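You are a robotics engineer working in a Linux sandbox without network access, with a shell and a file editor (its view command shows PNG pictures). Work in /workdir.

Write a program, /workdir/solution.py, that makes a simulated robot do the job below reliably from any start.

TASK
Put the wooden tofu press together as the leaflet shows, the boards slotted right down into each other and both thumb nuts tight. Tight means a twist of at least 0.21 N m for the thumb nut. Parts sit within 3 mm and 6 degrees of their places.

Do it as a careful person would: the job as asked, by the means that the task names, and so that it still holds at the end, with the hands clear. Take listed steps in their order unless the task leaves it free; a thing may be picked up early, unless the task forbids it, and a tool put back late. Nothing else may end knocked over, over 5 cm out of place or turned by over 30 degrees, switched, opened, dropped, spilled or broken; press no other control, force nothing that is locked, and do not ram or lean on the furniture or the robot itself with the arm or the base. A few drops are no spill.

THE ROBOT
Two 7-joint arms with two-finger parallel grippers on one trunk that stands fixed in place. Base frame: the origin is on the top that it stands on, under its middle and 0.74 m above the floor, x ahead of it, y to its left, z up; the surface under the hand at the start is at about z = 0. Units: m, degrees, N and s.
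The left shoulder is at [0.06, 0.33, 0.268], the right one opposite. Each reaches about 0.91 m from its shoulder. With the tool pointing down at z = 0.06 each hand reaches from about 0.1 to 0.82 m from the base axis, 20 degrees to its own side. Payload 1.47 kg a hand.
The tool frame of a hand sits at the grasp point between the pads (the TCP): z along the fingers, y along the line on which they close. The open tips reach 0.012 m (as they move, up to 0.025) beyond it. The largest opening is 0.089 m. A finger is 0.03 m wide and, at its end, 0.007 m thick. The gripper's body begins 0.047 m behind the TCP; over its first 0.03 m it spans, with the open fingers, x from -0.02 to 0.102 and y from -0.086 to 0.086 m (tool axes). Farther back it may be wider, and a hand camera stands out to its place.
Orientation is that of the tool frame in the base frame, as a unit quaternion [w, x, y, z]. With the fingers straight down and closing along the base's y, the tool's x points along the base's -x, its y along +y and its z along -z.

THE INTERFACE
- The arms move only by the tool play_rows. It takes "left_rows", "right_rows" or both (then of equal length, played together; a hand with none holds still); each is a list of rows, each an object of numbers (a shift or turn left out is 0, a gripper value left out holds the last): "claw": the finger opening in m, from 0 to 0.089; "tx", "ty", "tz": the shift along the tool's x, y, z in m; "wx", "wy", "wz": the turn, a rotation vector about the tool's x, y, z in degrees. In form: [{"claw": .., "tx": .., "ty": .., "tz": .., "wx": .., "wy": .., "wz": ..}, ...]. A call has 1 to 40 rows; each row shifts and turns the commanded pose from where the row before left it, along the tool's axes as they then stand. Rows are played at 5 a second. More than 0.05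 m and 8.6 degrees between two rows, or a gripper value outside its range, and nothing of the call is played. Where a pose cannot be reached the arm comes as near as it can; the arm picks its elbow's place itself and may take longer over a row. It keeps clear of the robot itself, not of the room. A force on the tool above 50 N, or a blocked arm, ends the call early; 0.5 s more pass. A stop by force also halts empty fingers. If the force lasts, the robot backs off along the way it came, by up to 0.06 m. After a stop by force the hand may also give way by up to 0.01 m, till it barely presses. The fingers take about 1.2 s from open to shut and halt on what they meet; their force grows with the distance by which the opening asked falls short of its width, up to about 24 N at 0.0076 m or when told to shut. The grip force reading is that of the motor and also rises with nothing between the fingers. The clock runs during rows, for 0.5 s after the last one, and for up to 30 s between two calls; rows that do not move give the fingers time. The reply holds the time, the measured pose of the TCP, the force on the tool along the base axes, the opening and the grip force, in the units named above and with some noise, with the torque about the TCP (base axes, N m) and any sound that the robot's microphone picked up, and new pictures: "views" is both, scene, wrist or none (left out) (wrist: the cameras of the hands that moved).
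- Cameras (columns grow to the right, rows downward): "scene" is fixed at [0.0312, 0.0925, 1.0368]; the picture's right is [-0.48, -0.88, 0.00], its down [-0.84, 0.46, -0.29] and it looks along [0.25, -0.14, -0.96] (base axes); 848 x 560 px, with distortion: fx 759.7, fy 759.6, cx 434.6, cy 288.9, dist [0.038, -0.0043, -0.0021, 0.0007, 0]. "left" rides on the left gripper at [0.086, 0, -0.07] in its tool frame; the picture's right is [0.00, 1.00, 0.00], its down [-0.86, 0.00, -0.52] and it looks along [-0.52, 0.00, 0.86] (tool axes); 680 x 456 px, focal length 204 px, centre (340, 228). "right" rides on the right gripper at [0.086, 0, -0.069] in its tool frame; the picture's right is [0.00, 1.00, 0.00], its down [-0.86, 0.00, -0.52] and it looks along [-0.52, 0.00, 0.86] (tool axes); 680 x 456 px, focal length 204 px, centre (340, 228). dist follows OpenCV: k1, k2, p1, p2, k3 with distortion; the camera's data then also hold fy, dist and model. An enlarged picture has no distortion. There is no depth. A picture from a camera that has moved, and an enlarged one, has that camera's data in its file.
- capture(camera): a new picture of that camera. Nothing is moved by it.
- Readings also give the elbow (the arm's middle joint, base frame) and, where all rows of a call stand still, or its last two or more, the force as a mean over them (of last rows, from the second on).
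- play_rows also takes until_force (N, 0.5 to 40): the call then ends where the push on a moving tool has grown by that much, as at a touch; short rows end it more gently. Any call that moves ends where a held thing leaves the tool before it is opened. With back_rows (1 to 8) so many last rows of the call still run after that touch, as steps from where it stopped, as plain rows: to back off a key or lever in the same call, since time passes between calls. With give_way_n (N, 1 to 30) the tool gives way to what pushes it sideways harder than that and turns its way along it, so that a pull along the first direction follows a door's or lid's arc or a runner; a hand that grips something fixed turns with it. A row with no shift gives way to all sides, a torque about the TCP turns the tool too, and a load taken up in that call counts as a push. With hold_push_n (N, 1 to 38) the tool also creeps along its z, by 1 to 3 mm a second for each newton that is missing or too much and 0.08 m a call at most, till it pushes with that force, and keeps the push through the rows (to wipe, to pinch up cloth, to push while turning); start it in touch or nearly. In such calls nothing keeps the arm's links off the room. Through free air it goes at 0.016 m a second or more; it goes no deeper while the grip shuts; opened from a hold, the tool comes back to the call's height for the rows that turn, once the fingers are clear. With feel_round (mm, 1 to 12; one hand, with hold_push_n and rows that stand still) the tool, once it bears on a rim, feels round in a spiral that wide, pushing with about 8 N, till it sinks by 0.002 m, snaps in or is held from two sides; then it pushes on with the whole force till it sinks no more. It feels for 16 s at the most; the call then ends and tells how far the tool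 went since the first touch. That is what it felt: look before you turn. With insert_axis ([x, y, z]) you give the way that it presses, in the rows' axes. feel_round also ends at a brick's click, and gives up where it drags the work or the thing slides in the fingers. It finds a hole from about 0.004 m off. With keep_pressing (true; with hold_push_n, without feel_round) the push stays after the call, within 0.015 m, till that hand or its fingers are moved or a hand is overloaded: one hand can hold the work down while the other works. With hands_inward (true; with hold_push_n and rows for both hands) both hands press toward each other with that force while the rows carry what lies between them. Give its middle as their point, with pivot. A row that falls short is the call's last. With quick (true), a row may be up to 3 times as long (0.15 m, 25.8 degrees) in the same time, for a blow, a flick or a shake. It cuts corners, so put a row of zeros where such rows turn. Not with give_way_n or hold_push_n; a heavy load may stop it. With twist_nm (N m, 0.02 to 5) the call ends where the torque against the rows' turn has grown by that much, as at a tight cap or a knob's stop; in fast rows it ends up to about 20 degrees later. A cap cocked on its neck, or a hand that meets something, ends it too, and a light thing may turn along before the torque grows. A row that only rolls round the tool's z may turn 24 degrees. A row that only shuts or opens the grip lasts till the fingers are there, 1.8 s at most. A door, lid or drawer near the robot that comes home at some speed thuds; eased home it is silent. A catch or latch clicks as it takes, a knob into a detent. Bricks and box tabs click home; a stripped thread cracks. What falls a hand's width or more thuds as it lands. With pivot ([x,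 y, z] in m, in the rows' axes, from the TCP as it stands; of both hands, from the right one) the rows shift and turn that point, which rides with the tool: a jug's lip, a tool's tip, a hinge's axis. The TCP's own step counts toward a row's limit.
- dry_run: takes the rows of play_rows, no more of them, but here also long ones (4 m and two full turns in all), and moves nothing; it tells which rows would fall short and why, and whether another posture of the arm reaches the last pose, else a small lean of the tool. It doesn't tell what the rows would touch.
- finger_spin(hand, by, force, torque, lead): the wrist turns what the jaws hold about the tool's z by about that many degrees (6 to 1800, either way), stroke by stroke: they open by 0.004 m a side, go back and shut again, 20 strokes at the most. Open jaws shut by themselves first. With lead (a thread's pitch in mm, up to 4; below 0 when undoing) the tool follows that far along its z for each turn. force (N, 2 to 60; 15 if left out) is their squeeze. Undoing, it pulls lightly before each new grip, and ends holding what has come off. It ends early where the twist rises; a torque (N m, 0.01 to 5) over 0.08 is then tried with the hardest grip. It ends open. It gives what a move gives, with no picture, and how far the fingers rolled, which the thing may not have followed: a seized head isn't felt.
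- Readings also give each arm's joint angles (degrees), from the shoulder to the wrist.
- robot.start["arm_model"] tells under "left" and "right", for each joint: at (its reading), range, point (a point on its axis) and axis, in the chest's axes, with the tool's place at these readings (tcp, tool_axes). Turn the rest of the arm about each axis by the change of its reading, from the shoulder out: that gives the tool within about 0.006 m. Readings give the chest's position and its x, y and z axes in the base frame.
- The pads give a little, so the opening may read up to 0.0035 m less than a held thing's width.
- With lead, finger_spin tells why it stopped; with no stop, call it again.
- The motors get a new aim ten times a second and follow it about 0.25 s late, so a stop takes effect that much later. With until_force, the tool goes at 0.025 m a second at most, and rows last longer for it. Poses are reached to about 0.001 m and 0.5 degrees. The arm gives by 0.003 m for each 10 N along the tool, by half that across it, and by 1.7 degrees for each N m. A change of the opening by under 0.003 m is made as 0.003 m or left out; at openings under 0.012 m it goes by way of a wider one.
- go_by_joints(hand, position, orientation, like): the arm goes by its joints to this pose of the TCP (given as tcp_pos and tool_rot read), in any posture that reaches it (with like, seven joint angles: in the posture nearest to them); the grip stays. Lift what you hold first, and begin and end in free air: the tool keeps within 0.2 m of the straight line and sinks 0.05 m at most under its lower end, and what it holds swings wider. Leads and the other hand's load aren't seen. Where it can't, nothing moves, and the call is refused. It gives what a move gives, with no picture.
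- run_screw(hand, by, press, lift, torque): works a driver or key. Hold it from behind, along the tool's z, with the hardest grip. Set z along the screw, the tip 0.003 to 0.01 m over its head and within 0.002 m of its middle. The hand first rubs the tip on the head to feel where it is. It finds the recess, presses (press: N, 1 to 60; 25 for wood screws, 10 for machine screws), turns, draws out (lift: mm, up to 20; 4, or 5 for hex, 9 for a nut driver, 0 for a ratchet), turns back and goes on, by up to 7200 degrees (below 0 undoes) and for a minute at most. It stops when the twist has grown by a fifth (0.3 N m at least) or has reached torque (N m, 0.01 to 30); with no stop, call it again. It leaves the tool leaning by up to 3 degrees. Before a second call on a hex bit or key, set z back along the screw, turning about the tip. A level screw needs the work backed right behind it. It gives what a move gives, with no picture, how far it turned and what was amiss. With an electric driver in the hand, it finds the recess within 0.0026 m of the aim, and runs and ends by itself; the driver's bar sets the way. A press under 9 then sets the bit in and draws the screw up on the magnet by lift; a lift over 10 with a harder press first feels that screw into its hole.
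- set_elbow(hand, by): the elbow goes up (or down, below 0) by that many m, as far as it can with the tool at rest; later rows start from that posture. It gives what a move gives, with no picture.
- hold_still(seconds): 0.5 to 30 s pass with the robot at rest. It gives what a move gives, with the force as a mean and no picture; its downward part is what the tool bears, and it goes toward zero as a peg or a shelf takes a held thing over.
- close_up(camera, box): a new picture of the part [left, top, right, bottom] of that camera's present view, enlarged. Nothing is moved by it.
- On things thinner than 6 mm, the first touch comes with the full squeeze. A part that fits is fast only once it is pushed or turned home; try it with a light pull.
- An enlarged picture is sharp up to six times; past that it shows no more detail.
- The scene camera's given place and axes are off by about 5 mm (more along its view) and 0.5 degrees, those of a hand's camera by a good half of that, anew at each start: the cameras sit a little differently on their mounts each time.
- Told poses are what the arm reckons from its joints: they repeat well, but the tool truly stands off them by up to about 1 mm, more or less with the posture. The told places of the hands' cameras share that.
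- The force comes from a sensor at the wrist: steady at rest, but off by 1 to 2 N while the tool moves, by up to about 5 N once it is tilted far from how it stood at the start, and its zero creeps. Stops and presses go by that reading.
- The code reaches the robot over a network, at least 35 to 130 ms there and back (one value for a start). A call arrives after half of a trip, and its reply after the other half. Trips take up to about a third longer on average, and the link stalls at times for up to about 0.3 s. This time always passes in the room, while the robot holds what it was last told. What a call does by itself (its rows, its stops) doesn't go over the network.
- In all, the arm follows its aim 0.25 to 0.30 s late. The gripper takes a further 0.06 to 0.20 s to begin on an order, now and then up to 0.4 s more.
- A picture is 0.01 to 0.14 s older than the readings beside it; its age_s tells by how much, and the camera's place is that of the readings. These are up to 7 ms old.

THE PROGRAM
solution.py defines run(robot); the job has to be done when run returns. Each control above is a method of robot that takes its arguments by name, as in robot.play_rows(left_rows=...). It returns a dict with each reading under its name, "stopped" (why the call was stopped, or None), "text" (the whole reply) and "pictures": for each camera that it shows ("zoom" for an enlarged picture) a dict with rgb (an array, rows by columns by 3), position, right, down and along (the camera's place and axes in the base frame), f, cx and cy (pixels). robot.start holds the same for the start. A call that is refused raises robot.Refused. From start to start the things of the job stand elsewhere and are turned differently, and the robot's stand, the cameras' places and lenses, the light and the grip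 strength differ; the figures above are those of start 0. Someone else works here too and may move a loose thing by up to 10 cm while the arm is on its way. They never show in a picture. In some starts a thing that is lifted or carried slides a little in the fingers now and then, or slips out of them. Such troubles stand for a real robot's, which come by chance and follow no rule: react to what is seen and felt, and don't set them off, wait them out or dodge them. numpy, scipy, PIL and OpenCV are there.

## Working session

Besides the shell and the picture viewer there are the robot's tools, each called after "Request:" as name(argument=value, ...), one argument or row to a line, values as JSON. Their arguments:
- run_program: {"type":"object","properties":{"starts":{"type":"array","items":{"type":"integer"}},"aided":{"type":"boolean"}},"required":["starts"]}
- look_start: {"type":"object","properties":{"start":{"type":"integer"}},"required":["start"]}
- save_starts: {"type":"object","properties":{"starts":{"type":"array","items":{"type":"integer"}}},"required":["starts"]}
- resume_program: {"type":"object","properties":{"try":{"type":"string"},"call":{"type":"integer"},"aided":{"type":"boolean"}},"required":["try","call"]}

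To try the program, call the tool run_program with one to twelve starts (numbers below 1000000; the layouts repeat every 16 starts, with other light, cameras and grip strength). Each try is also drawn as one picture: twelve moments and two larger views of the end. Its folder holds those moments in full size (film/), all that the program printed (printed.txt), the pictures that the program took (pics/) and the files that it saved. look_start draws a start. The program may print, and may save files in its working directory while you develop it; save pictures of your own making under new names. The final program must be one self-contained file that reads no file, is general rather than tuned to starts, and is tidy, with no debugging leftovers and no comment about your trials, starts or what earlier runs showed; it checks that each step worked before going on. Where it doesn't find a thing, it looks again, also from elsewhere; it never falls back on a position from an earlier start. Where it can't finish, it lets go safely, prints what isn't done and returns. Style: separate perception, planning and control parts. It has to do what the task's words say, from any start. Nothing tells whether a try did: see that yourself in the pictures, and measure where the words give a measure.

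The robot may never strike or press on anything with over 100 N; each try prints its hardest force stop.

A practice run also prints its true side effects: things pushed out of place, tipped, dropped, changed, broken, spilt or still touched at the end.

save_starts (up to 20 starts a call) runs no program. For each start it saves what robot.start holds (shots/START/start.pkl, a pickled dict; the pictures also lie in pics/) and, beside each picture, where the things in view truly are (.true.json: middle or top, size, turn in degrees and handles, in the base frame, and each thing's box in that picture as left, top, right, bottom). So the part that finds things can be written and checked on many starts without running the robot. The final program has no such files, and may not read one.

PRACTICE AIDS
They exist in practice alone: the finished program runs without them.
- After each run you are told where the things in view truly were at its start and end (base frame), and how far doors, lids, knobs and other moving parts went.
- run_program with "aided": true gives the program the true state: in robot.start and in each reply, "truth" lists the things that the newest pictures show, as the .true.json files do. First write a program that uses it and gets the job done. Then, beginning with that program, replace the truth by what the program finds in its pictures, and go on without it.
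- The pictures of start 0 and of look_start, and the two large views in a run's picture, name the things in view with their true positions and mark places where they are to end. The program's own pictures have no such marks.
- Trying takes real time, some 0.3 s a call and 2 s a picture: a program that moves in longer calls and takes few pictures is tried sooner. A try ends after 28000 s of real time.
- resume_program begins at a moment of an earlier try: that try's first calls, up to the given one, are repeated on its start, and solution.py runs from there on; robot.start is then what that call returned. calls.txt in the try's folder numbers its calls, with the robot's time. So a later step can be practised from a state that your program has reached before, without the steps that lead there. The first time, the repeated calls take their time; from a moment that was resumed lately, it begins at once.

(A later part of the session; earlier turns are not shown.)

```bash
cd /workdir; cat src/32_fit.py src/34_find.py src/38_world.py
```

```text
@dataclass
class Fit:
    """A fitted pose and how well the pictures bear it out."""
    pose: np.ndarray
    support: float = 0.0     # the share of its edge samples that lie on edges
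    count: int = 0           # their number
    weakest: float = 0.0     # that share among the samples that tell the most about any one shift

    @property
    def quality(self):
        return (self.support + self.weakest) / 2

    @property
    def evidence(self):
        """The edge samples that were borne out, less those that were not."""
        return self.count * (2 - 1 / max(self.support, 0.01))


EDGE_CONTRAST = 0.045    # the least colour step that counts as an edge
EDGE_NOISE = 2.0         # pixels; generous, since the errors along one edge go together
SHAPE_ERROR = 0.3 * MM


def seen_edges(view, shape, place, blockers=()):
    """The shape's edge samples that the view should show: points, pixels and normals in the picture."""
    eye = apply(inverse(place), view.eye)
    points, tangents = shape.edges_from(eye)
    keep = ~shape.hides(eye, points, -0.7 * MM)
    points, tangents = apply(place, points[keep]), tangents[keep] @ place[:3, :3].T
    pixels = view.project(points)
    course = view.project(points + 0.1 * MM * tangents) - pixels
    keep = view.shows(pixels) & (np.linalg.norm(unit(points - view.eye) - tangents, axis=1) > 0.05)
    for other, other_place in blockers:
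        back = inverse(other_place)
        keep[keep] = ~other.hides(apply(back, view.eye), apply(back, points[keep]), 1.2 * MM)
    return points[keep], pixels[keep], unit(course[keep])[:, ::-1] * (1, -1)


def edge_slopes(view, points, normals, pivot):
    """How far each edge point moves along its normal, in pixels, as the shape moves about the pivot."""
    local = apply(inverse(view.frame), points)
    depth = local[:, 2:]
    slope = np.c_[normals, -(normals * local[:, :2]).sum(1, keepdims=True) / depth] * view.focal / depth
    slope = slope @ view.frame[:3, :3].T @ pivot[:3, :3]
    return np.c_[slope, np.cross(apply(inverse(pivot), points), slope)]


def nearest_edges(view, pixels, normals, width):
    """For each sample, the way along its normal to the likeliest edge and that edge's contrast."""
    reach = int(np.ceil(2.5 * width)) + 1
    rise, contrast = view.contrast_across(pixels, normals, reach)
    steps = np.arange(-reach + 1, reach)
    peak = (rise[:, 1:-1] >= rise[:, :-2]) & (rise[:, 1:-1] > rise[:, 2:])
    appeal = peak * np.sqrt(contrast[:, 1:-1]) * np.exp(-0.5 * (steps / width) ** 2)
    best, rows = appeal.argmax(1) + 1, np.arange(len(pixels))
    before, at, after = rise[rows, best - 1], rise[rows, best], rise[rows, best + 1]
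    fine = 0.5 * (before - after) / np.minimum(before - 2 * at + after, -1e-6)
    return best - reach + np.clip(fine, -0.5, 0.5), contrast[rows, best] * (appeal.max(1) > 0)


def search_edges(views, shape, guess, sigma, pivot, blockers):
    """The move about the pivot, within the given spreads, that lays the most edges on contrast."""
    reach, slopes, profiles = 60, [], []
    for view in views:
        points, pixels, normals = seen_edges(view, shape, guess, blockers)
        if len(points):
            pick = slice(None, None, 1 + len(points) // 300)
            slopes.append(edge_slopes(view, points[pick], normals[pick], pivot))
            contrast = view.contrast_across(pixels[pick], normals[pick], reach)[1]
            profiles.append(np.tanh(contrast / (4 * EDGE_CONTRAST)))
    if not slopes:
        return np.zeros(6)
    slopes, profiles = np.vstack(slopes) * sigma, np.vstack(profiles)
    profiles -= ndimage.uniform_filter1d(profiles, 15, axis=1, mode="nearest")
    scatter = np.sqrt((slopes ** 2).sum(1).mean())
    # The few samples that alone tell about some freedom get a louder voice.
    leverage = (slopes @ np.linalg.inv(slopes.T @ slopes + np.eye(6)) * slopes).sum(1)
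    votes = (leverage / leverage.sum() + 1 / len(slopes)) / 2
    random, rows = np.random.default_rng(0), np.arange(len(slopes))
    moves = np.zeros((1, 6))
    for shrink, count in ((1.3, 4000), (0.4, 2000), (0.15, 1500), (0.05, 1000)):
        tries = moves[np.arange(count) % len(moves)] + shrink * random.standard_normal((count, 6))
        tries = np.where(random.random((count, 6)) < 0.1, 1.3 * random.standard_normal((count, 6)), tries)
        tries = np.r_[moves, tries * (sigma > 0)]
        smooth = ndimage.gaussian_filter1d(profiles, np.clip(0.2 * shrink * scatter, 0.7, 3.0), axis=1)
        ways = np.clip(np.rint(tries @ slopes.T).astype(int), -reach, reach) + reach
        merit = smooth[rows, ways] @ votes - 0.002 * (tries ** 2).sum(1)
        moves = tries[np.argsort(-merit)[:count // 100]]
    return moves[0] * sigma


def fit_edges(views, shape, guess, sigma, pivot=None, blockers=(), search=True):
    """Refine a shape's pose on the edges of the views.

    sigma holds the guess's uncertainty as shifts along and turns about the pivot's axes; a zero
    keeps that freedom fixed. Blockers are (shape, pose) pairs that may stand in the way.
    """
    sigma = np.asarray(sigma, float)
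    pivot = guess if pivot is None else pivot
    hold = inverse(pivot) @ guess
    move = search_edges(views, shape, guess, sigma, pivot, blockers) if search else np.zeros(6)
    for width in (4.0, 3.0, 2.0, 2.0, 1.5, 1.5, 1.5):
        moved = pivot @ pose(move[:3], move[3:])
        slopes, ways, contrast = [], [], []
        for view in views:
            points, pixels, normals = seen_edges(view, shape, moved @ hold, blockers)
            if len(points):
                slopes.append(edge_slopes(view, points, normals, moved))
                way, strength = nearest_edges(view, pixels, normals, width)
                ways.append(way)
                contrast.append(strength)
        if sum(map(len, ways)) < 12:
            return Fit(guess)
        shifts = np.vstack(slopes)[:, :3]
        slopes, ways, contrast = np.vstack(slopes) * sigma, np.concatenate(ways), np.concatenate(contrast)
        variance = EDGE_NOISE ** 2 + ((SHAPE_ERROR * shifts) ** 2).sum(1)
        trust = np.clip(contrast / EDGE_CONTRAST - 0.5, 0, 2) / 2 / variance
        scaled, step = move / np.maximum(sigma, 1e-12), np.zeros(6)
        for _ in range(4):
            weights = trust / (1 + ((ways - slopes @ step) / (0.45 * width)) ** 2) ** 2
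            normal = slopes.T @ (weights[:, None] * slopes) + np.eye(6)
            step = np.linalg.solve(normal, slopes.T @ (weights * ways) - scaled)
        move = move + step * sigma
        borne = (np.abs(ways - slopes @ step) < 1.3) & (contrast > EDGE_CONTRAST)
    telling = (unit(shifts) @ circle(12)[:6].T) ** 2
    return Fit(pivot @ pose(move[:3], move[3:]) @ hold, borne.mean(), int(borne.sum()),
               (borne @ telling / np.maximum(telling.sum(0), 1e-12)).min())
class Area:
    """A grid over a rectangle of the table."""

    CELL = 2.5 * MM

    def __init__(self, low, high):
        self.grid = np.moveaxis(np.mgrid[low[0]:high[0]:self.CELL, low[1]:high[1]:self.CELL], 0, -1)

    @classmethod
    def about(cls, place, reach):
        return cls(place[:2, 3] - reach, place[:2, 3] + reach)

    def points(self, level):
        return np.dstack([self.grid, np.full(self.grid.shape[:2], level)])

    def laid_out(self, view, image, level):
        """What an image of the view holds at that level above each cell; nan where it is not shown."""
        pixels = view.project(self.points(level))
        return np.where(view.shows(pixels, -0.49), view.sample(image, pixels), np.nan)

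    def creases(self, view, level):
        return creases_in([self.laid_out(view, channel, level) for channel in view.logs], 0.06)


def creases_in(layers, contrast):
    """A picture's edges as complex numbers: how far they exceed that contrast, and twice their direction."""
    slopes = np.array([ndimage.sobel(layer, 0) + 1j * ndimage.sobel(layer, 1) for layer in layers]) / 8
    strength = contrast ** 2 + (np.abs(slopes) ** 2).sum(0)
    return np.where(np.isnan(strength), np.nan, np.nan_to_num((slopes ** 2).sum(0)) / np.nan_to_num(strength, nan=1))


WORK_AREA = Area((-0.06, -0.6), (0.45, 0.5))
TABLE_AREA = Area((-0.13, -0.75), (0.6, 0.75))


def ramp(values, zero, one):
    return np.clip((values - zero) / (one - zero), 0, 1)


def mean_where_shown(layers):
    return np.nansum(layers, 0) / np.maximum(np.isfinite(layers).sum(0), 1)


def colours_of(view):
    """For each colour of the kit, how much each pixel has it; the grey table is the reference."""
    logs = np.log(view.rgb + 4)
    pixels = view.project(WORK_AREA.points(0.0)[::3, ::3])
    table = view.sample(logs, pixels)[view.shows(pixels)]
    table = table if len(table) > 100 else logs[::4, ::4].reshape(-1, 3)
    warmth = table[:, 0] - table[:, 2]
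    grey = np.median(table[np.abs(warmth - np.percentile(warmth, 25)) < 0.06], 0)
    red, green, blue = np.moveaxis(logs - grey, 2, 0)
    warmth, lightness = red - blue, (red + green + blue) / 3
    hue = (red - green) / np.maximum(warmth, 0.05)
    wood, rubber = ramp(warmth, 0.08, 0.2), ramp(green - np.maximum(red, blue), 0.1, 0.3)
    plain = ramp(warmth, 0.25, 0.12) * (1 - rubber)
    return {"wood": wood, "dark": wood * ramp(hue, 0.5, 0.6), "pale": wood * ramp(hue, 0.42, 0.37),
            "orange": wood * ramp(hue, 0.68, 0.58), "green": rubber,
            "white": plain * ramp(lightness, 0.1, 0.35), "black": plain * (0.35 + 0.65 * ramp(lightness, 0.1, -1.5))}


def beyond_footprint(kind, yaw, offsets):
    """How far outside a thing's footprint the points at these offsets from it lie."""
    length, width, middle = kind.footprint
    x, y = np.moveaxis(offsets @ flat(0, 0, yaw)[:2, :2] - (0, middle), -1, 0)
    return np.hypot(x, y) - width / 2 if kind.round else np.maximum(np.abs(x) - length / 2, np.abs(y) - width / 2)


def likeness(kind, yaw, filling, creases):
    """For each cell, how well the thing's colour fills its footprint there and edges run round it."""
    length, width, middle = kind.footprint
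    band = np.clip(0.3 * width, 8 * MM, 15 * MM)
    cells = int((np.hypot(length, width) / 2 + abs(middle) + band) / Area.CELL) + 2
    beyond = beyond_footprint(kind, yaw, np.mgrid[-cells:cells + 1, -cells:cells + 1].transpose(1, 2, 0) * Area.CELL)
    inside, outside, rim = beyond < 0, (beyond > MM) & (beyond < band), np.abs(beyond) < 0.7 * Area.CELL
    along_x, along_y = np.gradient(beyond, Area.CELL)
    outline = (along_x + 1j * along_y) ** 2 * rim / rim.sum()
    pairs = (filling, inside / inside.sum() - outside / outside.sum()), (creases.real, outline.real), \
        (creases.imag, outline.imag)
    return sum(cv2.filter2D(np.float32(layer), -1, np.float32(kernel), borderType=cv2.BORDER_CONSTANT)
               for layer, kernel in pairs) / 2


def likely_places(kind, views, area, count):
    """The places that look most like the thing, as (score, pose) pairs."""
    filling = mean_where_shown([np.minimum(*(area.laid_out(view, view.colours[kind.colour], level)
                                             for level in (0.0, kind.slab))) for view in views])
    creases = mean_where_shown([area.creases(view, kind.slab) for view in views])
    yaws = [0] if kind.round else np.arange(-115, -64, 2) * DEG if kind is LEAFLET else np.arange(0, 180, 4) * DEG
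    scores = np.array([likeness(kind, yaw, filling, creases) for yaw in yaws])
    best, places = scores.max(0), []
    while len(places) < count and best.max() > 0.1:
        cell = np.unravel_index(best.argmax(), best.shape)
        yaw = yaws[scores[:, *cell].argmax()]
        places.append((float(best[cell]), flat(*area.grid[cell], yaw)))
        middle = apply(places[-1][1], (0, -kind.footprint[2], 0))[:2]
        best[beyond_footprint(kind, yaw, area.grid - middle) < 10 * MM] = 0
    return places


def fit_from_afar(kind, views, place, blockers=(), doubt=6 * MM):
    """Fit a standing thing in each camera by itself, since far views disagree, and keep the best fit."""
    sigma = [40 * MM if kind is LEAFLET else doubt, doubt, 0.5 * MM, 0, 0,
             20 * DEG * (kind is NUT) if kind.round else doubt / 0.14]
    fits = [(fit_edges([view], kind.shape, place, sigma, None, blockers), distance(view.frame, place)) for view in views]
    return max(fits, key=lambda pair: pair[0].count * pair[0].support / pair[1])[0]


def find(kind, views, area, blockers=(), count=3):
    """Fits of the thing at its likeliest places, as (merit, fit) pairs, the best first."""
    fits = [(score, fit_from_afar(kind, views, place, blockers))
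            for score, place in likely_places(kind, views, area, count)]
    return sorted([(score * fit.support ** 2, fit) for score, fit in fits], key=lambda pair: -pair[0])


def find_clutter(views):
    """Blocks over whatever still shows on the table; at the back, where leaflets stand, they are tall."""
    area, patch = Area((0.02, -0.8), (0.62, 0.8)), np.ones((11, 11), np.uint8)
    layers = [np.abs(area.creases(view, 0.0)) for view in views]
    busy = [cv2.morphologyEx(np.uint8(layer > 0.5), cv2.MORPH_CLOSE, patch) | np.isnan(layer) for layer in layers]
    taken = cv2.morphologyEx(np.uint8(np.all(busy, 0) & np.isfinite(layers).any(0)), cv2.MORPH_OPEN, patch[:5, :5])
    cells, clutter = area.grid[taken > 0], Shape()
    squares = np.floor(cells / 0.1)
    for square in np.unique(squares, axis=0):
        inside = cells[(squares == square).all(1)]
        if len(inside) > 40:
            low, high = inside.min(0) - 6 * MM, inside.max(0) + 6 * MM
            clutter.block((*low, 0), (*high, 0.35 if low[0] > 0.48 else 0.09))
    return clutter
@dataclass(eq=False)
class Thing:
    kind: Kind
    pose: np.ndarray


@dataclass
class World:
    """What is known of the work place."""
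    walls: Shape
    clutter: Shape                                  # things of no known shape
    base: Thing = None
    loose: list = field(default_factory=list)       # parts that wait to be built in
    built: list = field(default_factory=list)       # parts on the base, with poses in its frame
    standing: list = field(default_factory=list)    # the racks and the leaflet
    guessed: bool = True                            # nothing has been seen yet

    @classmethod
    def unseen(cls, free_ys):
        """Before the first look, the whole table may be taken; the room is as wide as the given places show."""
        clutter = Shape()
        clutter.block((-0.2, -1, 0), (0.7, 1, 0.14))
        clutter.block((0.47, -1, 0), (0.7, 1, 0.27))
        return cls(walls_shape(max(0.55, max(free_ys) + 0.15), min(-0.48, min(free_ys) - 0.15)), clutter)

    def built_solids(self):
        return [(thing.kind.shape, self.base.pose @ thing.pose) for thing in self.built]

    def seen_solids(self, without=None):
        """The things whose shapes are known, as (shape, pose) pairs."""
        things = [thing for thing in (self.base, *self.loose, *self.standing) if thing not in (None, without)]
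        return [(thing.kind.shape, thing.pose) for thing in things] + self.built_solids() + [(MAST, np.eye(4))]

    def solids(self, without=None):
        """All that the robot has to keep off, except the table."""
        return self.seen_solids(without) + [(self.clutter, np.eye(4)), (self.walls, np.eye(4))]


class Survey:
    """Takes stock of the table from far views: wide ones, and sharper ones of the work area."""

    LEAST_MERIT = 0.17

    def __init__(self, wide, sharp):
        for view in wide + sharp:
            view.colours = colours_of(view)
        self.wide, self.sharp, self.bare = wide, sharp, sharp

    def cover(self, things):
        self.wide, self.sharp = ([view.without(things) for view in views] for views in (self.wide, self.sharp))

    def best(self, options):
        """Of the (merit, things) options, the things of the best one, if that is good enough."""
        merit, things = max(options, key=lambda option: option[0], default=(0, []))
        things = things if merit > self.LEAST_MERIT else []
        self.cover([(thing.kind.shape, thing.pose) for thing in things])
        return things

    def base(self, built, before):
        """The base with what is built on it; in doubt, it has not been turned end for end."""
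        press = BASE.carrying([(thing.kind, thing.pose) for thing in built])
        press, options = replace(press, colour="wood" if built else "dark"), []
        for score, place in likely_places(press, self.sharp, TABLE_AREA, 3):
            for way in ways_round(place, 2 if built else 1):
                fit = fit_from_afar(press, self.sharp, way)
                favour = 1.2 if built and fit.pose[:3, 0] @ before.pose[:3, 0] > 0 else 1.0
                options.append((favour * score * fit.support ** 2, [Thing(press, fit.pose)]))
        return next((Thing(BASE, thing.pose) for thing in self.best(options)), None)

    def rack(self, board, wanted):
        """A board's rack, followed by the boards in it."""
        rack, options = RACKS[board], []
        loads = [slots for count in range(wanted + 1) for slots in itertools.combinations(RACK_SLOTS, count)]
        for score, place in likely_places(rack, self.sharp, TABLE_AREA, 3):
            fits = [(fit_from_afar(rack.carrying([(board, slot) for slot in slots]), self.sharp, place), slots)
                    for slots in loads]
            fit, slots = max(fits, key=lambda pair: pair[0].evidence)
            things = [Thing(rack, fit.pose)] + [Thing(board, fit.pose @ slot) for slot in slots]
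            options.append((score * fit.support ** 2, things))
        return self.best(options)

    def leaflet(self, base):
        area = Area((0.4, base.pose[1, 3] - 0.3), (0.7, base.pose[1, 3] + 0.3))
        return self.best([(merit, [Thing(LEAFLET, fit.pose)]) for merit, fit in find(LEAFLET, self.wide, area)])

    def parts(self, kind, wanted):
        found = find(kind, self.sharp, TABLE_AREA, count=2 + 3 * wanted if kind.round else 3)
        things = []
        for merit, fit in found:
            if len(things) < wanted and all(distance(fit.pose, thing.pose) > kind.footprint[1] / 2
                                            for thing in things):
                things += self.best([(merit, [Thing(kind, fit.pose)])])
        return things

    def update(self, world, wanted):
        """Fill in the world, in which the wanted kinds should lie loose; tells whether the base was found."""
        base = self.base(world.built, world.base)
        if not base:
            return False
        world.base, world.standing, world.loose = base, self.leaflet(base), []
        for board in RACKS:
            things = self.rack(board, wanted.count(board))
            world.standing += things[:1]
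            world.loose += things[1:]
        for kind in (PLUNGER, BAR, PLATE, BUFFER, NUT):
            if kind in wanted:
                world.loose += self.parts(kind, wanted.count(kind))
        if world.guessed:
            ys = [thing.pose[1, 3] for thing in world.loose + world.standing + [base]]
            world.walls, world.guessed = walls_shape(max(0.55, max(ys) + 0.2), min(-0.48, min(ys) - 0.2)), False
        world.clutter = find_clutter([view.without(world.seen_solids(), grow=15 * MM) for view in self.wide])
        return True


def sight_loose(hand, world, thing, doubt):
    """A close look at a part that should rest near its known place."""
    kind, place = thing.kind, thing.pose
    view = hand.look_at(apply(place, kind.corners), 2 * doubt + 4 * MM)
    sigma = [doubt, doubt, 1 * MM, 0, 0, 20 * DEG * (kind is NUT) if kind.round else doubt / 0.12]
    return fit_edges([view], kind.shape, place, sigma, flat(*place[:2, 3], 0, place[2, 3]),
                     [hand.blocker] + world.seen_solids(thing))


def sight_held(hand, world, views, held, doubt):
    """Where the hand's part is, near a pose in the tool's frame; it can slide between the pads, hardly across them."""
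    kind = hand.load.kind
    sigma = [max(doubt, 1.5 * MM), 0.4 * MM, doubt, 0.3 * DEG, doubt / (0.03 if kind.round else 0.08),
             10 * DEG * (kind is NUT) if kind.round else 0.3 * DEG]
    pinch = hand.tool @ pose((0, 0, tip_reach(hand.load.width) - 0.01))
    return fit_edges(views, kind.shape, hand.tool @ held, sigma, pinch, [hand.blocker] + world.seen_solids())


def sight_base(hand, world, views, blockers, doubt):
    sigma = [doubt, doubt, 1 * MM, 0.1 * DEG, 0.1 * DEG, doubt / 0.17]
    return fit_edges(views, BASE.shape, world.base.pose, sigma, None,
                     [*blockers, *hand.blockers, *world.built_solids()])


def sight_seated(hand, world, views, kind, place):
    """How a part that has been let go sits near its place."""
    sigma = [1.2 * MM, 1.2 * MM, 2.5 * MM, 1 * DEG, 1 * DEG, 20 * DEG * (kind is NUT) if kind.round else 1 * DEG]
    return fit_edges(views, kind.shape, place, sigma, None, [hand.blocker] + world.seen_solids())
```

```bash
cd /workdir; cat src/40_arm.py src/42_room.py src/44_plan.py
```

```text
# =============================================================================
# Planning
# =============================================================================


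class Arm:
    """The kinematics of one arm. Postures come in batches, one to a row."""

    TURN_WEIGHT = 0.3    # metres that count as much as a radian
    ELBOW_SEEDS = [(0, -0.3), *itertools.product((-1.7, -1.2, -0.7, -0.3, 0.3, 0.7, 1.2, 1.7), (-0.7, 0.4))]

    def __init__(self, model, chest):
        self.low, self.high = np.radians(model["range"]).T
        self.points = apply(chest, model["point"])
        self.axes = unit(model["axis"]) @ chest[:3, :3].T
        self.tool = chest @ pose(model["tcp"], squared_up(np.transpose(model["tool_axes"])))
        self.tool, self.points, self.axes, _ = (part[0] for part in self.forward(-np.radians([model["at"]])))
        self.shoulder = self.points[0]
        self.side = np.sign(self.shoulder[1])
        self.ball_centres = self.shoulder + LINK_BALLS[:, :3] * (1, -self.side, 1)

    def forward(self, postures):
        """The tool's poses, the joints' points and axes, and how each link has moved from the zero posture."""
        count = len(postures)
        turns = Rotation.from_rotvec((postures[..., None] * self.axes).reshape(-1, 3))
        turns = turns.as_matrix().reshape(count, 7, 3, 3)
        links = np.tile(np.eye(4), (count, 8, 1, 1))
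        points, axes = np.empty((2, count, 7, 3))
        for joint, (point, axis) in enumerate(zip(self.points, self.axes)):
            before, after = links[:, joint], links[:, joint + 1]
            points[:, joint] = before[:, :3, :3] @ point + before[:, :3, 3]
            axes[:, joint] = before[:, :3, :3] @ axis
            after[:, :3, :3] = before[:, :3, :3] @ turns[:, joint]
            after[:, :3, 3] = points[:, joint] - after[:, :3, :3] @ point
        return links[:, 7] @ self.tool, points, axes, links

    def toward(self, postures, goal, damping):
        """The smallest joint moves that take the tool to the goal, and how far off it is now."""
        tools, points, axes, _ = self.forward(postures)
        slopes = np.concatenate([np.cross(axes, tools[:, None, :3, 3] - points), axes * self.TURN_WEIGHT], 2)
        turns = Rotation.from_matrix(goal[:3, :3] @ tools[:, :3, :3].mT).as_rotvec()
        errors = np.c_[goal[:3, 3] - tools[:, :3, 3], self.TURN_WEIGHT * turns]
        moves = (slopes @ np.linalg.solve(slopes.mT @ slopes + damping * np.eye(6), errors[..., None]))[..., 0]
        return moves / np.maximum(1, np.abs(moves).max(1, keepdims=True) / 0.4), np.linalg.norm(errors, axis=1)

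    def solve(self, goal):
        """A variety of postures that put the tool at the goal."""
        way = goal[:3, 3] - 0.2 * goal[:3, 2] - self.shoulder
        bearing = np.arctan2(way[1], way[0]) * self.axes[0, 2]
        postures = np.array([(wrapped(bearing + swing), pitch, -swing, 2.0, 0.0, 1.2, roll)
                             for swing, pitch in self.ELBOW_SEEDS for roll in (-2.2, 0, 2.2)])
        for _ in range(30):
            moves, errors = self.toward(postures, goal, 3e-4)
            postures = np.clip(postures + moves, self.low + 0.1, self.high - 0.1)
        postures = postures[errors < MM]
        return postures[np.unique(np.rint(postures / 0.25), axis=0, return_index=True)[1]]

    def follow(self, postures, goals):
        """The postures that the arm takes as its tool is led through the goals, and which keep up."""
        track, keeps_up = [], np.ones(len(postures), bool)
        for goal in goals:
            for _ in range(4):
                moves, errors = self.toward(postures, goal, 1e-5)
                postures = postures + moves
            keeps_up &= errors < MM
            track.append(postures)
        return np.stack(track, 1), keeps_up

    def slack(self, postures):
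        """How far the joint nearest to its end is from it."""
        return np.minimum(postures - self.low, self.high - postures).min(-1)

    def balls(self, postures):
        """The link balls (x, y, z, radius) in each posture, and the tool's poses."""
        tools, _, _, links = self.forward(postures)
        frames = links[:, BALL_LINKS]
        centres = (frames[..., :3, :3] @ self.ball_centres[..., None])[..., 0] + frames[..., :3, 3]
        return np.concatenate([centres, np.broadcast_to(LINK_BALLS[:, 3:], (*centres.shape[:2], 1))], 2), tools

    def all_balls(self, posture):
        """Balls round the whole arm and its hand."""
        balls, tools = self.balls(posture[None])
        return np.r_[balls[0], np.c_[apply(tools[0], HAND_BALLS[:, :3]), HAND_BALLS[:, 3]]]

    def apart(self, first, second):
        """How far any part of the arm is from itself in two postures."""
        return np.linalg.norm(self.all_balls(first) - self.all_balls(second), axis=1).max()
FAR = 0.05    # gaps are not told apart beyond this


class Room:
    """Convex solids in the base frame, to be kept clear of."""

    def __init__(self, things):
        self.solids = []
        for shape, place in things:
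            for planes, corners in zip(shape.planes, shape.corners):
                normals, corners = planes[:, :3] @ place[:3, :3].T, apply(place, corners)
                self.solids.append((normals, planes[:, 3] + normals @ place[:3, 3], corners.min(0), corners.max(0)))

    def gaps(self, points, radii=0.0, far=FAR):
        """The gap between each ball and the nearest solid."""
        centres = points.reshape(-1, 3)
        reach = far + np.max(radii)
        gaps = np.full(len(centres), reach)
        least, most = centres.min(0) - reach, centres.max(0) + reach
        for normals, offsets, low, high in self.solids:
            if (low < most).all() and (high > least).all():
                near = ((centres > low - reach) & (centres < high + reach)).all(1)
                gaps[near] = np.minimum(gaps[near], (centres[near] @ normals.T - offsets).max(1))
        return np.minimum(gaps.reshape(points.shape[:-1]) - radii, far)


def ball_gaps(first, second):
    """For each of a batch of sets of balls, the least gap to the balls of a second set."""
    a, b = first[..., :3], second[..., :3]
    squares = (a ** 2).sum(-1)[..., None] + (b ** 2).sum(-1)[..., None, :] - 2 * a @ b.mT
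    return (np.sqrt(np.maximum(squares, 0)) - first[..., 3:] - second[..., None, :, 3]).min((-1, -2))


def hand_points(opening, spacing):
    return gripper_shape(round(opening, 3), True).skin(spacing)


def placed_all(frames, points):
    """The points as they lie in each of the frames."""
    frames = np.asarray(frames)
    return points @ frames[:, :3, :3].mT + frames[:, None, :3, 3]


def shortfall(have, wanted):
    """A cost that rises from zero to one as a margin shrinks to nothing."""
    return np.clip(1 - have / wanted, 0, None) ** 2
FINGER_SLACK = 14 * MM     # how much wider than the part the fingers come and go
CARRY_LEVEL = 0.18         # the height of a part's foot between its places
PICK_LIFT = 15 * MM        # a part first goes straight up by this much
PICK_HOVER = 60 * MM       # and from there back along the tool, to where the hand has its first close look
PLACE_HOVER = 22 * MM      # how far above its first touch a part is lined up
STEEPEST = 60 * DEG        # the most that a tool leans at a part's place
STROKE = 90 * DEG          # how far the wrist turns a nut at one go
PARKED = np.radians([80, -5, -80, 45, 0, 130, 0])    # upright, with the shoulder's bulge turned to the back
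LOOKOUTS = PARKED + np.radians([[0, 0, 0, 0, 0, 0, 0], [0, 0, 22, 0, 0, 0, 0], [0, 0, 0, 25, 0, -15, 0]])


@dataclass(frozen=True, eq=False)
class Grasp:
    """A part between the fingers; with no width, shut finger tips rest on it."""
    kind: Kind
    width: float
    held: np.ndarray    # the part's pose in the tool's frame
    cost: float = 0.0

    @property
    def opening(self):
        return self.width + FINGER_SLACK if self.width else 0.0

    def tool_at(self, part):
        return part @ inverse(self.held)


@dataclass
class Way:
    """Tool poses: those that lead in from free air, and those at the goal, where room is tight."""
    aloft: list
    tight: list


@dataclass
class Reach:
    """The posture from which an arm goes in to a part's pose."""
    cost: float
    posture: np.ndarray
    part: np.ndarray


@dataclass
class Transfer:
    """How one arm takes a thing or, with a shift, slides it over the table."""
    cost: float
    arm: Arm
    thing: Thing
    grasp: Grasp
    pick: Reach
    shift: np.ndarray = None


def leaning_tool(lean, width, x, tip_level):
    """The tool from above that pinches at that x, with the lowest edge of its tips at that level."""
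    tool = DOWN @ pose(turn=(0, lean, 0))
    downhill = -np.sign(tool[2, 0])
    pinch_x = min(abs(lean) / (30 * DEG), 1) * 8 * MM if width else FINGER_HALF_WIDTH
    pinch, lowest = (apply(tool, (downhill * out, 0, tip_reach(width))) for out in (pinch_x, FINGER_HALF_WIDTH))
    return shifted(tool, (x - pinch[0], 0, tip_level - lowest[2]))


@functools.cache
def grasps(kind, holds=()):
    """The ways to grip a part by these holds or by all of its own, the plainest first."""
    options = []
    for hold in holds or kind.holds:
        leans = np.arange(-hold.lean, hold.lean + 1e-6, 10 * DEG if kind.round else 5 * DEG)
        shifts = np.arange(hold.span[0], hold.span[1] + 1e-6, 5 * MM)
        for lean, shift, shallow in itertools.product(leans, np.union1d(-shifts, shifts), (False, True)):
            tool = leaning_tool(lean, hold.width, shift, hold.tip_level + 2.5 * MM * shallow)
            unseen = shift < -kind.footprint[0] / 2    # all of the part lies behind the fingers, as the camera sees it
            cost = hold.cost + abs(lean) / (50 * DEG) + (abs(shift) - hold.span[0]) / 0.06 + 3 * unseen + 2 * shallow
            options.append(Grasp(kind, hold.width, inverse(tool) @ hold.rest, cost))
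    return sorted(options, key=lambda grasp: grasp.cost)


def touches(thing):
    """The ways to set the shut finger tips on a thing's top, at or near its middle."""
    corners = apply(thing.pose, thing.kind.corners)
    middle = (corners.min(0) + corners.max(0)) / 2
    for lean, x, yaw in itertools.product((0, -15, 15, -30, 30), (0, -8 * MM, 8 * MM), range(0, 360, 45)):
        tool = flat(*middle[:2], yaw * DEG) @ leaning_tool(lean * DEG, 0.0, x, corners[:, 2].max())
        yield Grasp(thing.kind, 0.0, inverse(tool) @ thing.pose, abs(lean) / 50 + abs(x) / 0.02)


def aloft(tool, grasp):
    return raised(tool, max(CARRY_LEVEL - (tool @ grasp.held)[2, 3], 0.02))


def pick_way(source, grasp):
    grip = grasp.tool_at(source)
    lifted = shifted(grip, PICK_LIFT * unit(Z_AXIS - grip[2, 1] * grip[:3, 1]))
    hover = lifted @ pose((0, 0, -PICK_HOVER))
    return Way([aloft(hover, grasp), hover, lifted], [grip])


def slide_way(source, grasp, shift):
    way = pick_way(source, grasp)
    return Way(way.aloft, [shifted(way.tight[0], share * shift) for share in np.linspace(0, 1, 5)])


def place_way(target, grasp, step):
    hover = raised(grasp.tool_at(target), step.gates[0] + PLACE_HOVER)
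    rolls = np.linspace(0, 1.25 * STROKE, 6) if step.screwed else [0.0]
    return Way([aloft(hover, grasp), hover], [grasp.tool_at(target @ flat(0, 0, -roll)) for roll in rolls])


def filled_in(poses, step):
    """The poses with more between them."""
    filled = [poses[0]]
    for start, end in zip(poses, poses[1:]):
        filled += [between(start, end, share) for share in np.linspace(0, 1, int(distance(start, end) / step) + 2)[1:]]
    return filled


def cheapest(options):
    return min(filter(None, options), key=lambda option: option.cost, default=None)


class Planner:
    """Finds grasps, postures and routes that keep clear of the world and of the robot itself."""

    def __init__(self, arms, world):
        self.arms, self.world = arms, world
        self.pedestals = Room([(pedestal_shape(), flat(*arm.shoulder[:2], 0)) for arm in arms])
        self.tried = []    # tool poses that have been gone for; a second try prefers another

    @staticmethod
    def strain(arm, postures):
        """The cost of postures that are twisted, near a joint's end, or straight at the wrist."""
        twist = np.clip(np.abs(postures[..., [2, 4, 6]]) - (0.3, 0.5, 1.6), 0, None) @ (0.3, 0.15, 0.08)
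        return twist + shortfall(arm.slack(postures), 20 * DEG) + shortfall(np.abs(postures[..., 5]), 20 * DEG)

    def gaps(self, arm, postures, other_posture, room, points):
        """For each posture, the least gap of the links to anything and of the hand to the arms."""
        balls, tools = arm.balls(postures)
        moving = balls[:, BALL_LINKS >= 2]
        hand = placed_all(tools, points)
        hand = np.concatenate([hand, np.zeros_like(hand[..., :1])], 2)
        other = next(other for other in self.arms if other is not arm).all_balls(other_posture)
        return np.min([room.gaps(moving[..., :3], moving[..., 3]).min(1), (moving[..., 2] - moving[..., 3]).min(1),
                       ball_gaps(moving, other), ball_gaps(balls[:, BALL_LINKS >= 5], balls[:, BALL_LINKS <= 2]),
                       ball_gaps(hand, other), ball_gaps(hand, balls[:, BALL_LINKS <= 3]),
                       self.pedestals.gaps(hand[..., :3]).min(1)], 0)

    def posture_for(self, arm, way, room, opening):
        """The cost and the best posture from which the arm can lead its tool along the way."""
        poses = (way.aloft + way.tight)[::-1]
        postures = arm.solve(poses[0])
        if not len(postures):
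            return np.inf, None
        track, keeps_up = arm.follow(postures, filled_in(poses, 0.05))
        gaps = self.gaps(arm, track.reshape(-1, 7), PARKED, room, hand_points(opening, 0.025))
        gaps = gaps.reshape(track.shape[:2]).min(1)
        costs = self.strain(arm, track).max(1) + 1.5 * shortfall(gaps, 0.04)
        costs[~keeps_up | (gaps < 6 * MM) | (arm.slack(track).min(1) < 4 * DEG)] = np.inf
        return costs.min(), track[costs.argmin(), -1]

    @staticmethod
    def crowding(way, grasp, room, margin=1.5 * MM):
        """The cost of a way for the hand and its part; infinite where either comes within the margin of something."""
        if way.tight[0][2, 2] > -np.cos(STEEPEST):
            return np.inf
        points = hand_points(grasp.opening, 5 * MM)
        points = points[points[:, 2] > -0.135]
        near_tips = points[:, 2] > tip_reach(grasp.opening) - 0.025
        gaps = room.gaps(placed_all(way.tight, points), far=0.012)
        if gaps.min() < margin or apply(way.tight[0], points)[:, 2].min() < margin - MM:
            return np.inf
        hand = room.gaps(placed_all(filled_in(way.aloft, 0.03), hand_points(grasp.opening, 8 * MM)), far=0.012).min()
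        parts = [tool @ grasp.held for tool in filled_in(way.aloft, 0.015) + way.tight]
        part = room.gaps(placed_all(parts, grasp.kind.shape.skin(8 * MM))).min(1)
        if hand < margin or part.min() < min(margin, part[-len(way.tight)] - MM):
            return np.inf
        return 3 * shortfall(min((gaps + 7 * MM * near_tips).min(), hand), 0.011)

    def ways_in(self, grasp, places, room, make_way, margin=1.5 * MM):
        """For each of the part's poses, (the way's cost, that pose, the way), the cheapest first."""
        options = []
        for part in places:
            way = make_way(part, grasp)
            tries = sum(np.abs(offset(tool, way.tight[0]) / np.repeat([12 * MM, 12 * DEG], 3)).max() < 1
                        for tool in self.tried)
            options.append((self.crowding(way, grasp, room, margin) + tries, part, way))
        return sorted(options, key=lambda option: option[0])

    def reach(self, arm, grasp, options, room):
        """The cheapest of the ways in for one arm, if it has one."""
        best = None
        for crowding, part, way in options:
            if crowding + 0.05 >= (best.cost if best else np.inf):
                break
            cost, posture = self.posture_for(arm, way, room, grasp.opening)
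            cost += crowding + max(0.0, -arm.side * part[1, 3])
            if cost < (best.cost if best else np.inf):
                best = Reach(cost, posture, part)
        return best

    def placing(self, arm, grasp, step, target):
        """How the arm sets down the part that it holds, if it can."""
        if step.screwed and grasp.held[2, 2] > -np.cos(8 * DEG):
            return None
        room, make_way = Room(self.world.solids()), functools.partial(place_way, step=step)
        options = self.ways_in(grasp, ways_round(target, step.kind.turns), room, make_way, 0.0)
        return self.reach(arm, grasp, options, room)

    def transfer(self, thing, step, target):
        """The best way to take the thing from where it is to the target."""
        room, best = Room(self.world.solids(thing)), None
        sources, targets = (ways_round(place, thing.kind.turns) for place in (thing.pose, target))
        for grasp in grasps(thing.kind, step.holds):
            bound = best.cost - grasp.cost - 0.1 if best else np.inf
            if bound < 0.15:
                break
            picks = self.ways_in(grasp, sources, room, pick_way)
            if picks[0][0] >= bound:
                continue
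            places = self.ways_in(grasp, targets, room, functools.partial(place_way, step=step))
            for arm in self.arms if picks[0][0] + places[0][0] < bound else []:
                pick = self.reach(arm, grasp, picks, room)
                place = pick and self.reach(arm, grasp, places, room)
                if place:
                    best = cheapest([best, Transfer(grasp.cost + pick.cost + place.cost, arm, thing, grasp, pick)])
        return best

    def picks(self, thing, source, most=np.inf):
        """Ways to take the thing up from a source, by grasps that cost that much at most, the plainest first."""
        room = Room(self.world.solids(thing))
        for grasp in itertools.takewhile(lambda grasp: grasp.cost < most, grasps(thing.kind)):
            options = self.ways_in(grasp, ways_round(source, thing.kind.turns), room, pick_way)
            for arm in self.arms:
                pick = self.reach(arm, grasp, options, room)
                if pick:
                    yield Transfer(grasp.cost + pick.cost, arm, thing, grasp, pick)

    def room_to_slide(self, thing, shift):
        """The cost of taking the thing up after it has been slid by that shift; infinite if something is in the way."""
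        sweep = apply(thing.pose, thing.kind.shape.skin(8 * MM)) + np.linspace(0, shift, 9)[:, None]
        gaps = np.minimum(Room(self.world.solids(thing)).gaps(sweep), self.pedestals.gaps(sweep)).min(1)
        free = gaps.min() > min(3 * MM, gaps[0] - MM)
        pick = free and next(self.picks(thing, shifted(thing.pose, shift), 0.3), None)
        return pick.cost + 8 * np.linalg.norm(shift) if pick else np.inf

    def slide(self, thing):
        """How a flat thing that no grasp gets at is slid to where there is room."""
        if thing.kind in (PLUNGER, BUFFER):    # one would tip over, the other clings to the table
            return None
        shifts = [length * way for length in (0.04, 0.07, 0.11) for way in circle(12)]
        room, costs = Room(self.world.solids(thing)), np.array([self.room_to_slide(thing, shift) for shift in shifts])
        for shift in [shifts[i] for i in np.argsort(costs)[:5] if np.isfinite(costs[i])]:
            best = None
            for grasp, arm in itertools.product(touches(thing), self.arms):
                options = self.ways_in(grasp, [thing.pose], room, functools.partial(slide_way, shift=shift), 5 * MM)
                reach = self.reach(arm, grasp, options, room)
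                best = cheapest([best, reach and Transfer(grasp.cost + reach.cost, arm, thing, grasp, reach, shift)])
            if best:
                return best
        return None

    def free_places(self, kind, target):
        """Free places on the table for a part of that kind, the handiest for the target first."""
        spots = np.mgrid[0.15:0.46:0.025, -0.55:0.5:0.025, 0.005:0.006].reshape(3, -1).T
        needed = kind.footprint[0] / 2 + 0.02
        room = Room(self.world.solids()).gaps(spots, far=needed + 0.04) - needed
        bearings = spots[:, :2] - np.where(spots[:, 1:2] > 0, *(arm.shoulder[:2] for arm in self.arms))
        stretch = np.linalg.norm(bearings, axis=1)
        costs = np.abs(stretch - 0.33) + 0.3 * np.linalg.norm(spots - target[:3, 3], axis=1) - 3 * room
        costs[(room < 0) | (stretch < 0.2)] = np.inf
        for _ in range(6):
            if np.isinf(costs.min()):
                return
            spot, bearing = spots[costs.argmin()], np.arctan2(*bearings[costs.argmin()][::-1])
            costs[np.linalg.norm(spots - spot, axis=1) < 0.07] = np.inf
            for yaw in [bearing] if kind.round else bearing + np.array([0, 90, 45, -45]) * DEG:
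                yield flat(*spot[:2], yaw)

    def stopovers(self, step, target):
        """The free places from which the step's part can be taken to the target."""
        return (place for place in self.free_places(step.kind, target)
                if self.transfer(Thing(step.kind, place), step, target))

    def route(self, arm, start, goal, other_posture, points):
        """Postures to pass through on a free way between two postures, if there is one.

        The points cover the hand and its load, in the tool's frame.
        """
        room = Room(self.world.solids())

        def gaps(postures):
            hand = placed_all(arm.forward(postures)[0], points)
            return np.min([self.gaps(arm, postures, other_posture, room, points), room.gaps(hand).min(1),
                           hand[..., 2].min(1) - 0.13], 0)

        @functools.cache
        def free(i, j):
            span = np.abs(nodes[j] - nodes[i]).max()
            shares = np.linspace(0, 1, int(span / (4 * DEG)) + 2)
            wanted = np.full(len(shares), 0.02)
            for node, way in ((i, shares * span), (j, (1 - shares) * span)):
                if node < 2:
                    wanted = np.minimum(wanted, ends[node] - 3 * MM + 0.015 * way)
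            return (gaps(nodes[i] + np.outer(shares, nodes[j] - nodes[i])) > wanted).all()

        ends, detours = gaps(np.array([start, goal])), self.detours(arm, start, goal)
        nodes = np.r_[[start, goal], detours[gaps(detours) > 0.025]]
        lengths = np.linalg.norm((nodes[:, None] - nodes) * (1, 1, 1, 1, 0.5, 0.5, 0.2), axis=2) + 0.2
        for _ in range(500):
            previous, route = dijkstra(lengths, indices=1, return_predecessors=True)[1], [0]
            if previous[0] < 0:
                break
            while route[-1] != 1:
                route.append(previous[route[-1]])
            blocked = next((leg for leg in zip(route, route[1:]) if not free(*sorted(leg))), None)
            if not blocked:
                return list(nodes[route[1:]])
            lengths[blocked], lengths[blocked[::-1]] = 0, 0
        return None

    @staticmethod
    def detours(arm, start, goal):
        """Postures that may help to get round something: higher up, further out, parked, and some near those."""
        detours = [PARKED, start, goal]
        for posture in (start, goal, (start + goal) / 2):
            tool = arm.forward(posture[None])[0][0]
            inward = unit((0.3, 0.1 * arm.side, tool[2, 3]) - tool[:3, 3])
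            for shift in (0.08 * Z_AXIS, 0.18 * Z_AXIS, 0.08 * (inward + Z_AXIS), 0.16 * inward + 0.08 * Z_AXIS):
                track, keeps_up = arm.follow(posture[None], filled_in([tool, shifted(tool, shift)], 0.06))
                detours += [track[0, -1]] if keeps_up[0] else []
        detours = np.array([np.r_[detour[:6], end[6]] for detour in detours for end in (start, goal)])
        strays = np.repeat(detours, 2, 0) + np.random.default_rng(0).normal(0, 15 * DEG, (2 * len(detours), 7))
        detours = np.r_[detours, strays]
        return detours[arm.slack(detours) > 4 * DEG]
```

```bash
cd /workdir; cat src/50_hand.py src/52_crew.py
```

```text
# =============================================================================
# Control
# =============================================================================


class Setback(Exception):
    """Something did not work out; the text says what."""


class Hand:
    """One arm with its gripper and its camera."""

    SWING = 60 * DEG       # the most that a joint turns in one move by joints
    SHARPEST = 6.0         # the most useful enlargement

    def __init__(self, robot, name):
        self.robot, self.name = robot, name
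        chest = pose(robot.start["chest position"], squared_up(np.transpose(robot.start["chest axes"])))
        self.arm = Arm(robot.start["arm_model"][name], chest)
        self.read(robot.start)
        picture = robot.start["pictures"][name]
        self.mount = self.told_mount = inverse(self.tool) @ told_frame(picture)
        self.wide = View(picture, self.camera)
        self.load = None     # the grasp in which it holds a part, as last seen
        self.taken = None    # that part's pose in the tool's frame as it was taken, or after it last slid

    def read(self, reply):
        w, *xyz = reply[f"{self.name}_tool_rot"]
        self.tool = pose(reply[f"{self.name}_tcp_pos"], Rotation.from_quat([*xyz, w]).as_matrix())
        self.posture = np.radians(reply[f"{self.name}_joint angles"])
        self.opening = reply[f"{self.name}_gripper_width"]
        self.force = np.array(reply[f"{self.name}_force"])
        self.twist = -self.tool[:3, 2] @ reply[f"{self.name}_wrist_torque"]
        self.stopped = reply.get("stopped")
        return reply

    @property
    def camera(self):
        return self.tool @ self.mount

    @property
    def blocker(self):
        return gripper_shape(round(self.opening, 3)), self.tool

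    @property
    def part(self):
        """The pose of the part that the hand holds."""
        return self.tool @ self.load.held

    @property
    def downward(self):
        """The way straight down, in the tool's axes."""
        return (-self.tool[2, :3]).tolist()

    @property
    def blockers(self):
        return [self.blocker] + ([(self.load.kind.shape, self.part)] if self.load else [])

    @property
    def outline(self):
        """Points all over the hand and its load, in the tool's frame."""
        points = hand_points(self.opening, 0.018)
        return np.r_[points, apply(self.load.held, self.load.kind.shape.skin(0.012))] if self.load else points

    def check_load(self):
        if self.load and abs(self.opening - self.load.width) > 4 * MM:
            name, self.load = self.load.kind.name, None
            raise Setback(f"the {name} is not between the fingers")

    def play(self, rows, **options):
        return self.read(self.robot.play_rows(**{f"{self.name}_rows": rows}, **options))

    @staticmethod
    def rows_between(start, end, step):
        way = offset(start, end)
        count = int(max(np.linalg.norm(way[:3]) / step, np.linalg.norm(way[3:]) / (4 * DEG))) + 1
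        shares = [np.r_[way[:3] @ pose(turn=way[3:] * k / count)[:3, :3], way[3:] / DEG] / count for k in range(count)]
        return [dict(zip(("tx", "ty", "tz", "wx", "wy", "wz"), share.tolist())) for share in shares]

    def play_all(self, rows, **options):
        """Play the rows and a still one; tells whether nothing stopped them."""
        rows = rows + [{}]
        for first in range(0, len(rows), 40):
            self.play(rows[first:first + 40], **options)
            if self.stopped:
                return False
        return True

    def move(self, *goals, step=0.02, **options):
        """Go straight from goal to goal, by that step a row; tells whether the tool got there."""
        legs = zip((self.tool, *goals), goals)
        rows = [row for leg in legs for row in self.rows_between(*leg, step)]
        return self.play_all(rows, **options) and distance(self.tool, goals[-1]) < 5 * MM

    def go(self, *goals, step=0.02, **options):
        """Like move, where nothing should be in the way."""
        arrived = self.move(*goals, step=step, **options)
        self.check_load()
        if not arrived:
            raise Setback(f"the {self.name} hand was stopped on its way")

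    def rise(self):
        """Go straight up till the hand and its load are above everything."""
        lack = CARRY_LEVEL - apply(self.tool, self.outline)[:, 2].min()
        if lack > 5 * MM:
            self.move(raised(self.tool, lack), step=0.01)

    def ease_to(self, goal, **options):
        """Come down on the goal from just above, so that the arm's play lies along the vertical."""
        above = raised(goal, 4 * MM)
        rows = self.rows_between(self.tool, above, 0.012) + [{}] + self.rows_between(above, goal, 2.1 * MM)
        return self.play_all(rows, **options)

    def set_opening(self, opening):
        self.play([{"claw": float(opening)}])

    def let_go(self, opening):
        self.set_opening(opening)
        self.load = None

    def swing(self, postures):
        """Go by the joints through the postures, as long as the arm keeps to them."""
        for goal in postures:
            pieces = int(np.abs(goal - self.posture).max() / self.SWING) + 1
            for posture in np.linspace(self.posture, goal, pieces + 1)[1:]:
                tool = self.arm.forward(posture[None])[0][0]
                *xyz, w = Rotation.from_matrix(tool[:3, :3]).as_quat().tolist()
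                try:
                    self.read(self.robot.go_by_joints(hand=self.name, position=tool[:3, 3].tolist(),
                                                      orientation=[w, *xyz], like=np.degrees(posture).tolist()))
                except self.robot.Refused:
                    return
                if self.stopped or self.arm.apart(posture, self.posture) > 0.035:
                    return

    def roll(self, angle, first=(), **options):
        """Turn briskly about the tool's axis, after the rows given first; tells whether nothing stopped that."""
        count = int(abs(angle) / (24 * DEG)) + 1
        return self.play_all([*first] + [{"wz": angle / DEG / count}] * count, **options)

    def feel_round(self, push):
        """Push straight down and feel for the way in."""
        self.play([{}] * 10, hold_push_n=push, feel_round=2, insert_axis=self.downward)

    def mean_twist(self, count):
        """The torque with which the tool turns something about its axis, as a mean of readings at rest."""
        twists = []
        for _ in range(count):
            self.play([{}])
            twists.append(self.twist)
        return np.mean(twists)

    def viewed(self, picture):
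        """The picture as a view; its axes also tell the tool's turn more finely than the readings do."""
        self.tool = pose(self.tool[:3, 3], (told_frame(picture) @ inverse(self.told_mount))[:3, :3])
        return View(picture, self.camera)

    def glance(self):
        """The camera's whole view."""
        return self.viewed(self.robot.capture(camera=self.name)["pictures"][self.name])

    def look_at(self, points, margin=8 * MM):
        """An enlarged view of the points and of that much round them."""
        local = apply(inverse(self.camera), points)
        depth = np.maximum(local[:, 2:], 0.03)
        size = self.wide.size
        low, high = (np.clip(bound(self.wide.centre + self.wide.focal * (local[:, :2] + sign * margin) / depth, 0),
                             0, size) for bound, sign in ((np.min, -1), (np.max, 1)))
        half = size / 2 * max(((high - low) / size).max(), 1 / self.SHARPEST)
        return self.viewed(self.close_up(np.clip((low + high) / 2, half, size - half), half))

    def close_up(self, middle, half):
        box = np.r_[middle - half, middle + half].round(1).tolist()
        return self.robot.close_up(camera=self.name, box=box)["pictures"]["zoom"]

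    def scan(self):
        """The whole view, and a sharper one of the work area, pieced together from four enlarged pictures."""
        wide = self.glance()
        half = wide.size / 8
        middle = np.clip(wide.project(np.array([0.295, -0.05, 0])), 2 * half, wide.size - 2 * half).round()
        tiles = [[self.close_up(middle + half * (x, y), half) for x in (-1, 1)] for y in (-1, 1)]
        rgb = np.vstack([np.hstack([tile["rgb"] for tile in row]) for row in tiles])
        return wide, self.viewed({**tiles[0][0], "rgb": rgb})

    def calibrate(self):
        """Find how the camera really sits, from how it sees the open fingers."""
        shape = open_fingers_shape()
        view = self.look_at(apply(self.tool, shape.samples[:, :3]), 12 * MM)
        fit = fit_edges([view], shape, self.tool, [3 * MM, 3 * MM, 5 * MM] + 3 * [0.6 * DEG], view.frame)
        self.mount = inverse(fit.pose) @ view.frame
        return fit
class Crew:
    """The two hands, what they know of the work place, and how they get about in it."""

    LOOKOUT_LEVEL = 0.42

    def __init__(self, robot):
        self.hands = [Hand(robot, name) for name in ("left", "right")]
        self.world = World.unseen([hand.tool[1, 3] for hand in self.hands])
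        self.planner = Planner([hand.arm for hand in self.hands], self.world)

    @property
    def carrier(self):
        return next((hand for hand in self.hands if hand.load), None)

    def other(self, hand):
        return self.hands[1 - self.hands.index(hand)]

    def wake(self):
        """Get to know the cameras, and lift the hands clear of the table, which has not been seen yet."""
        for hand in self.hands:
            hand.calibrate()
            hand.move(raised(hand.tool, max(0.0, self.LOOKOUT_LEVEL - hand.tool[2, 3])), step=0.04)

    def travel(self, hand, posture):
        """Go to the posture; if the arm insists on a slightly different one for the same pose, that will do."""
        goal = hand.arm.forward(posture[None])[0][0]
        for leeway in (0.035, 0.05, 0.07, 0.09):
            route = self.planner.route(hand.arm, hand.posture, posture, self.other(hand).posture, hand.outline)
            hand.swing(route or [])
            hand.check_load()
            if distance(hand.tool, goal) < 0.012 and hand.arm.apart(hand.posture, posture) < leeway:
                return
        raise Setback(f"the {hand.name} arm finds no free way")

    def park(self, hand, posture=PARKED):
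        if hand.arm.apart(hand.posture, posture) > 0.035:
            hand.rise()
            self.travel(hand, posture)

    def park_both(self, posture=PARKED):
        """Park the hands as far as they get, the one that is further out first."""
        for hand in 2 * sorted(self.hands, key=lambda hand: -hand.arm.side * hand.tool[1, 3]):
            try:
                self.park(hand, posture)
            except Setback as setback:
                print(f"While parking: {setback}.")

    def take_stock(self, wanted, lookout):
        """Look the whole table over for the base and the wanted kinds."""
        self.park_both(lookout)
        balls = np.vstack([hand.arm.balls(hand.posture[None])[0][0, BALL_LINKS <= 4] for hand in self.hands])
        scans = [[view.without(hand.blockers + [(MAST, np.eye(4))], balls) for view in hand.scan()]
                 for hand in self.hands]
        survey = Survey(*map(list, zip(*scans)))
        if not survey.update(self.world, wanted):
            raise Setback("the base is not in sight")
```

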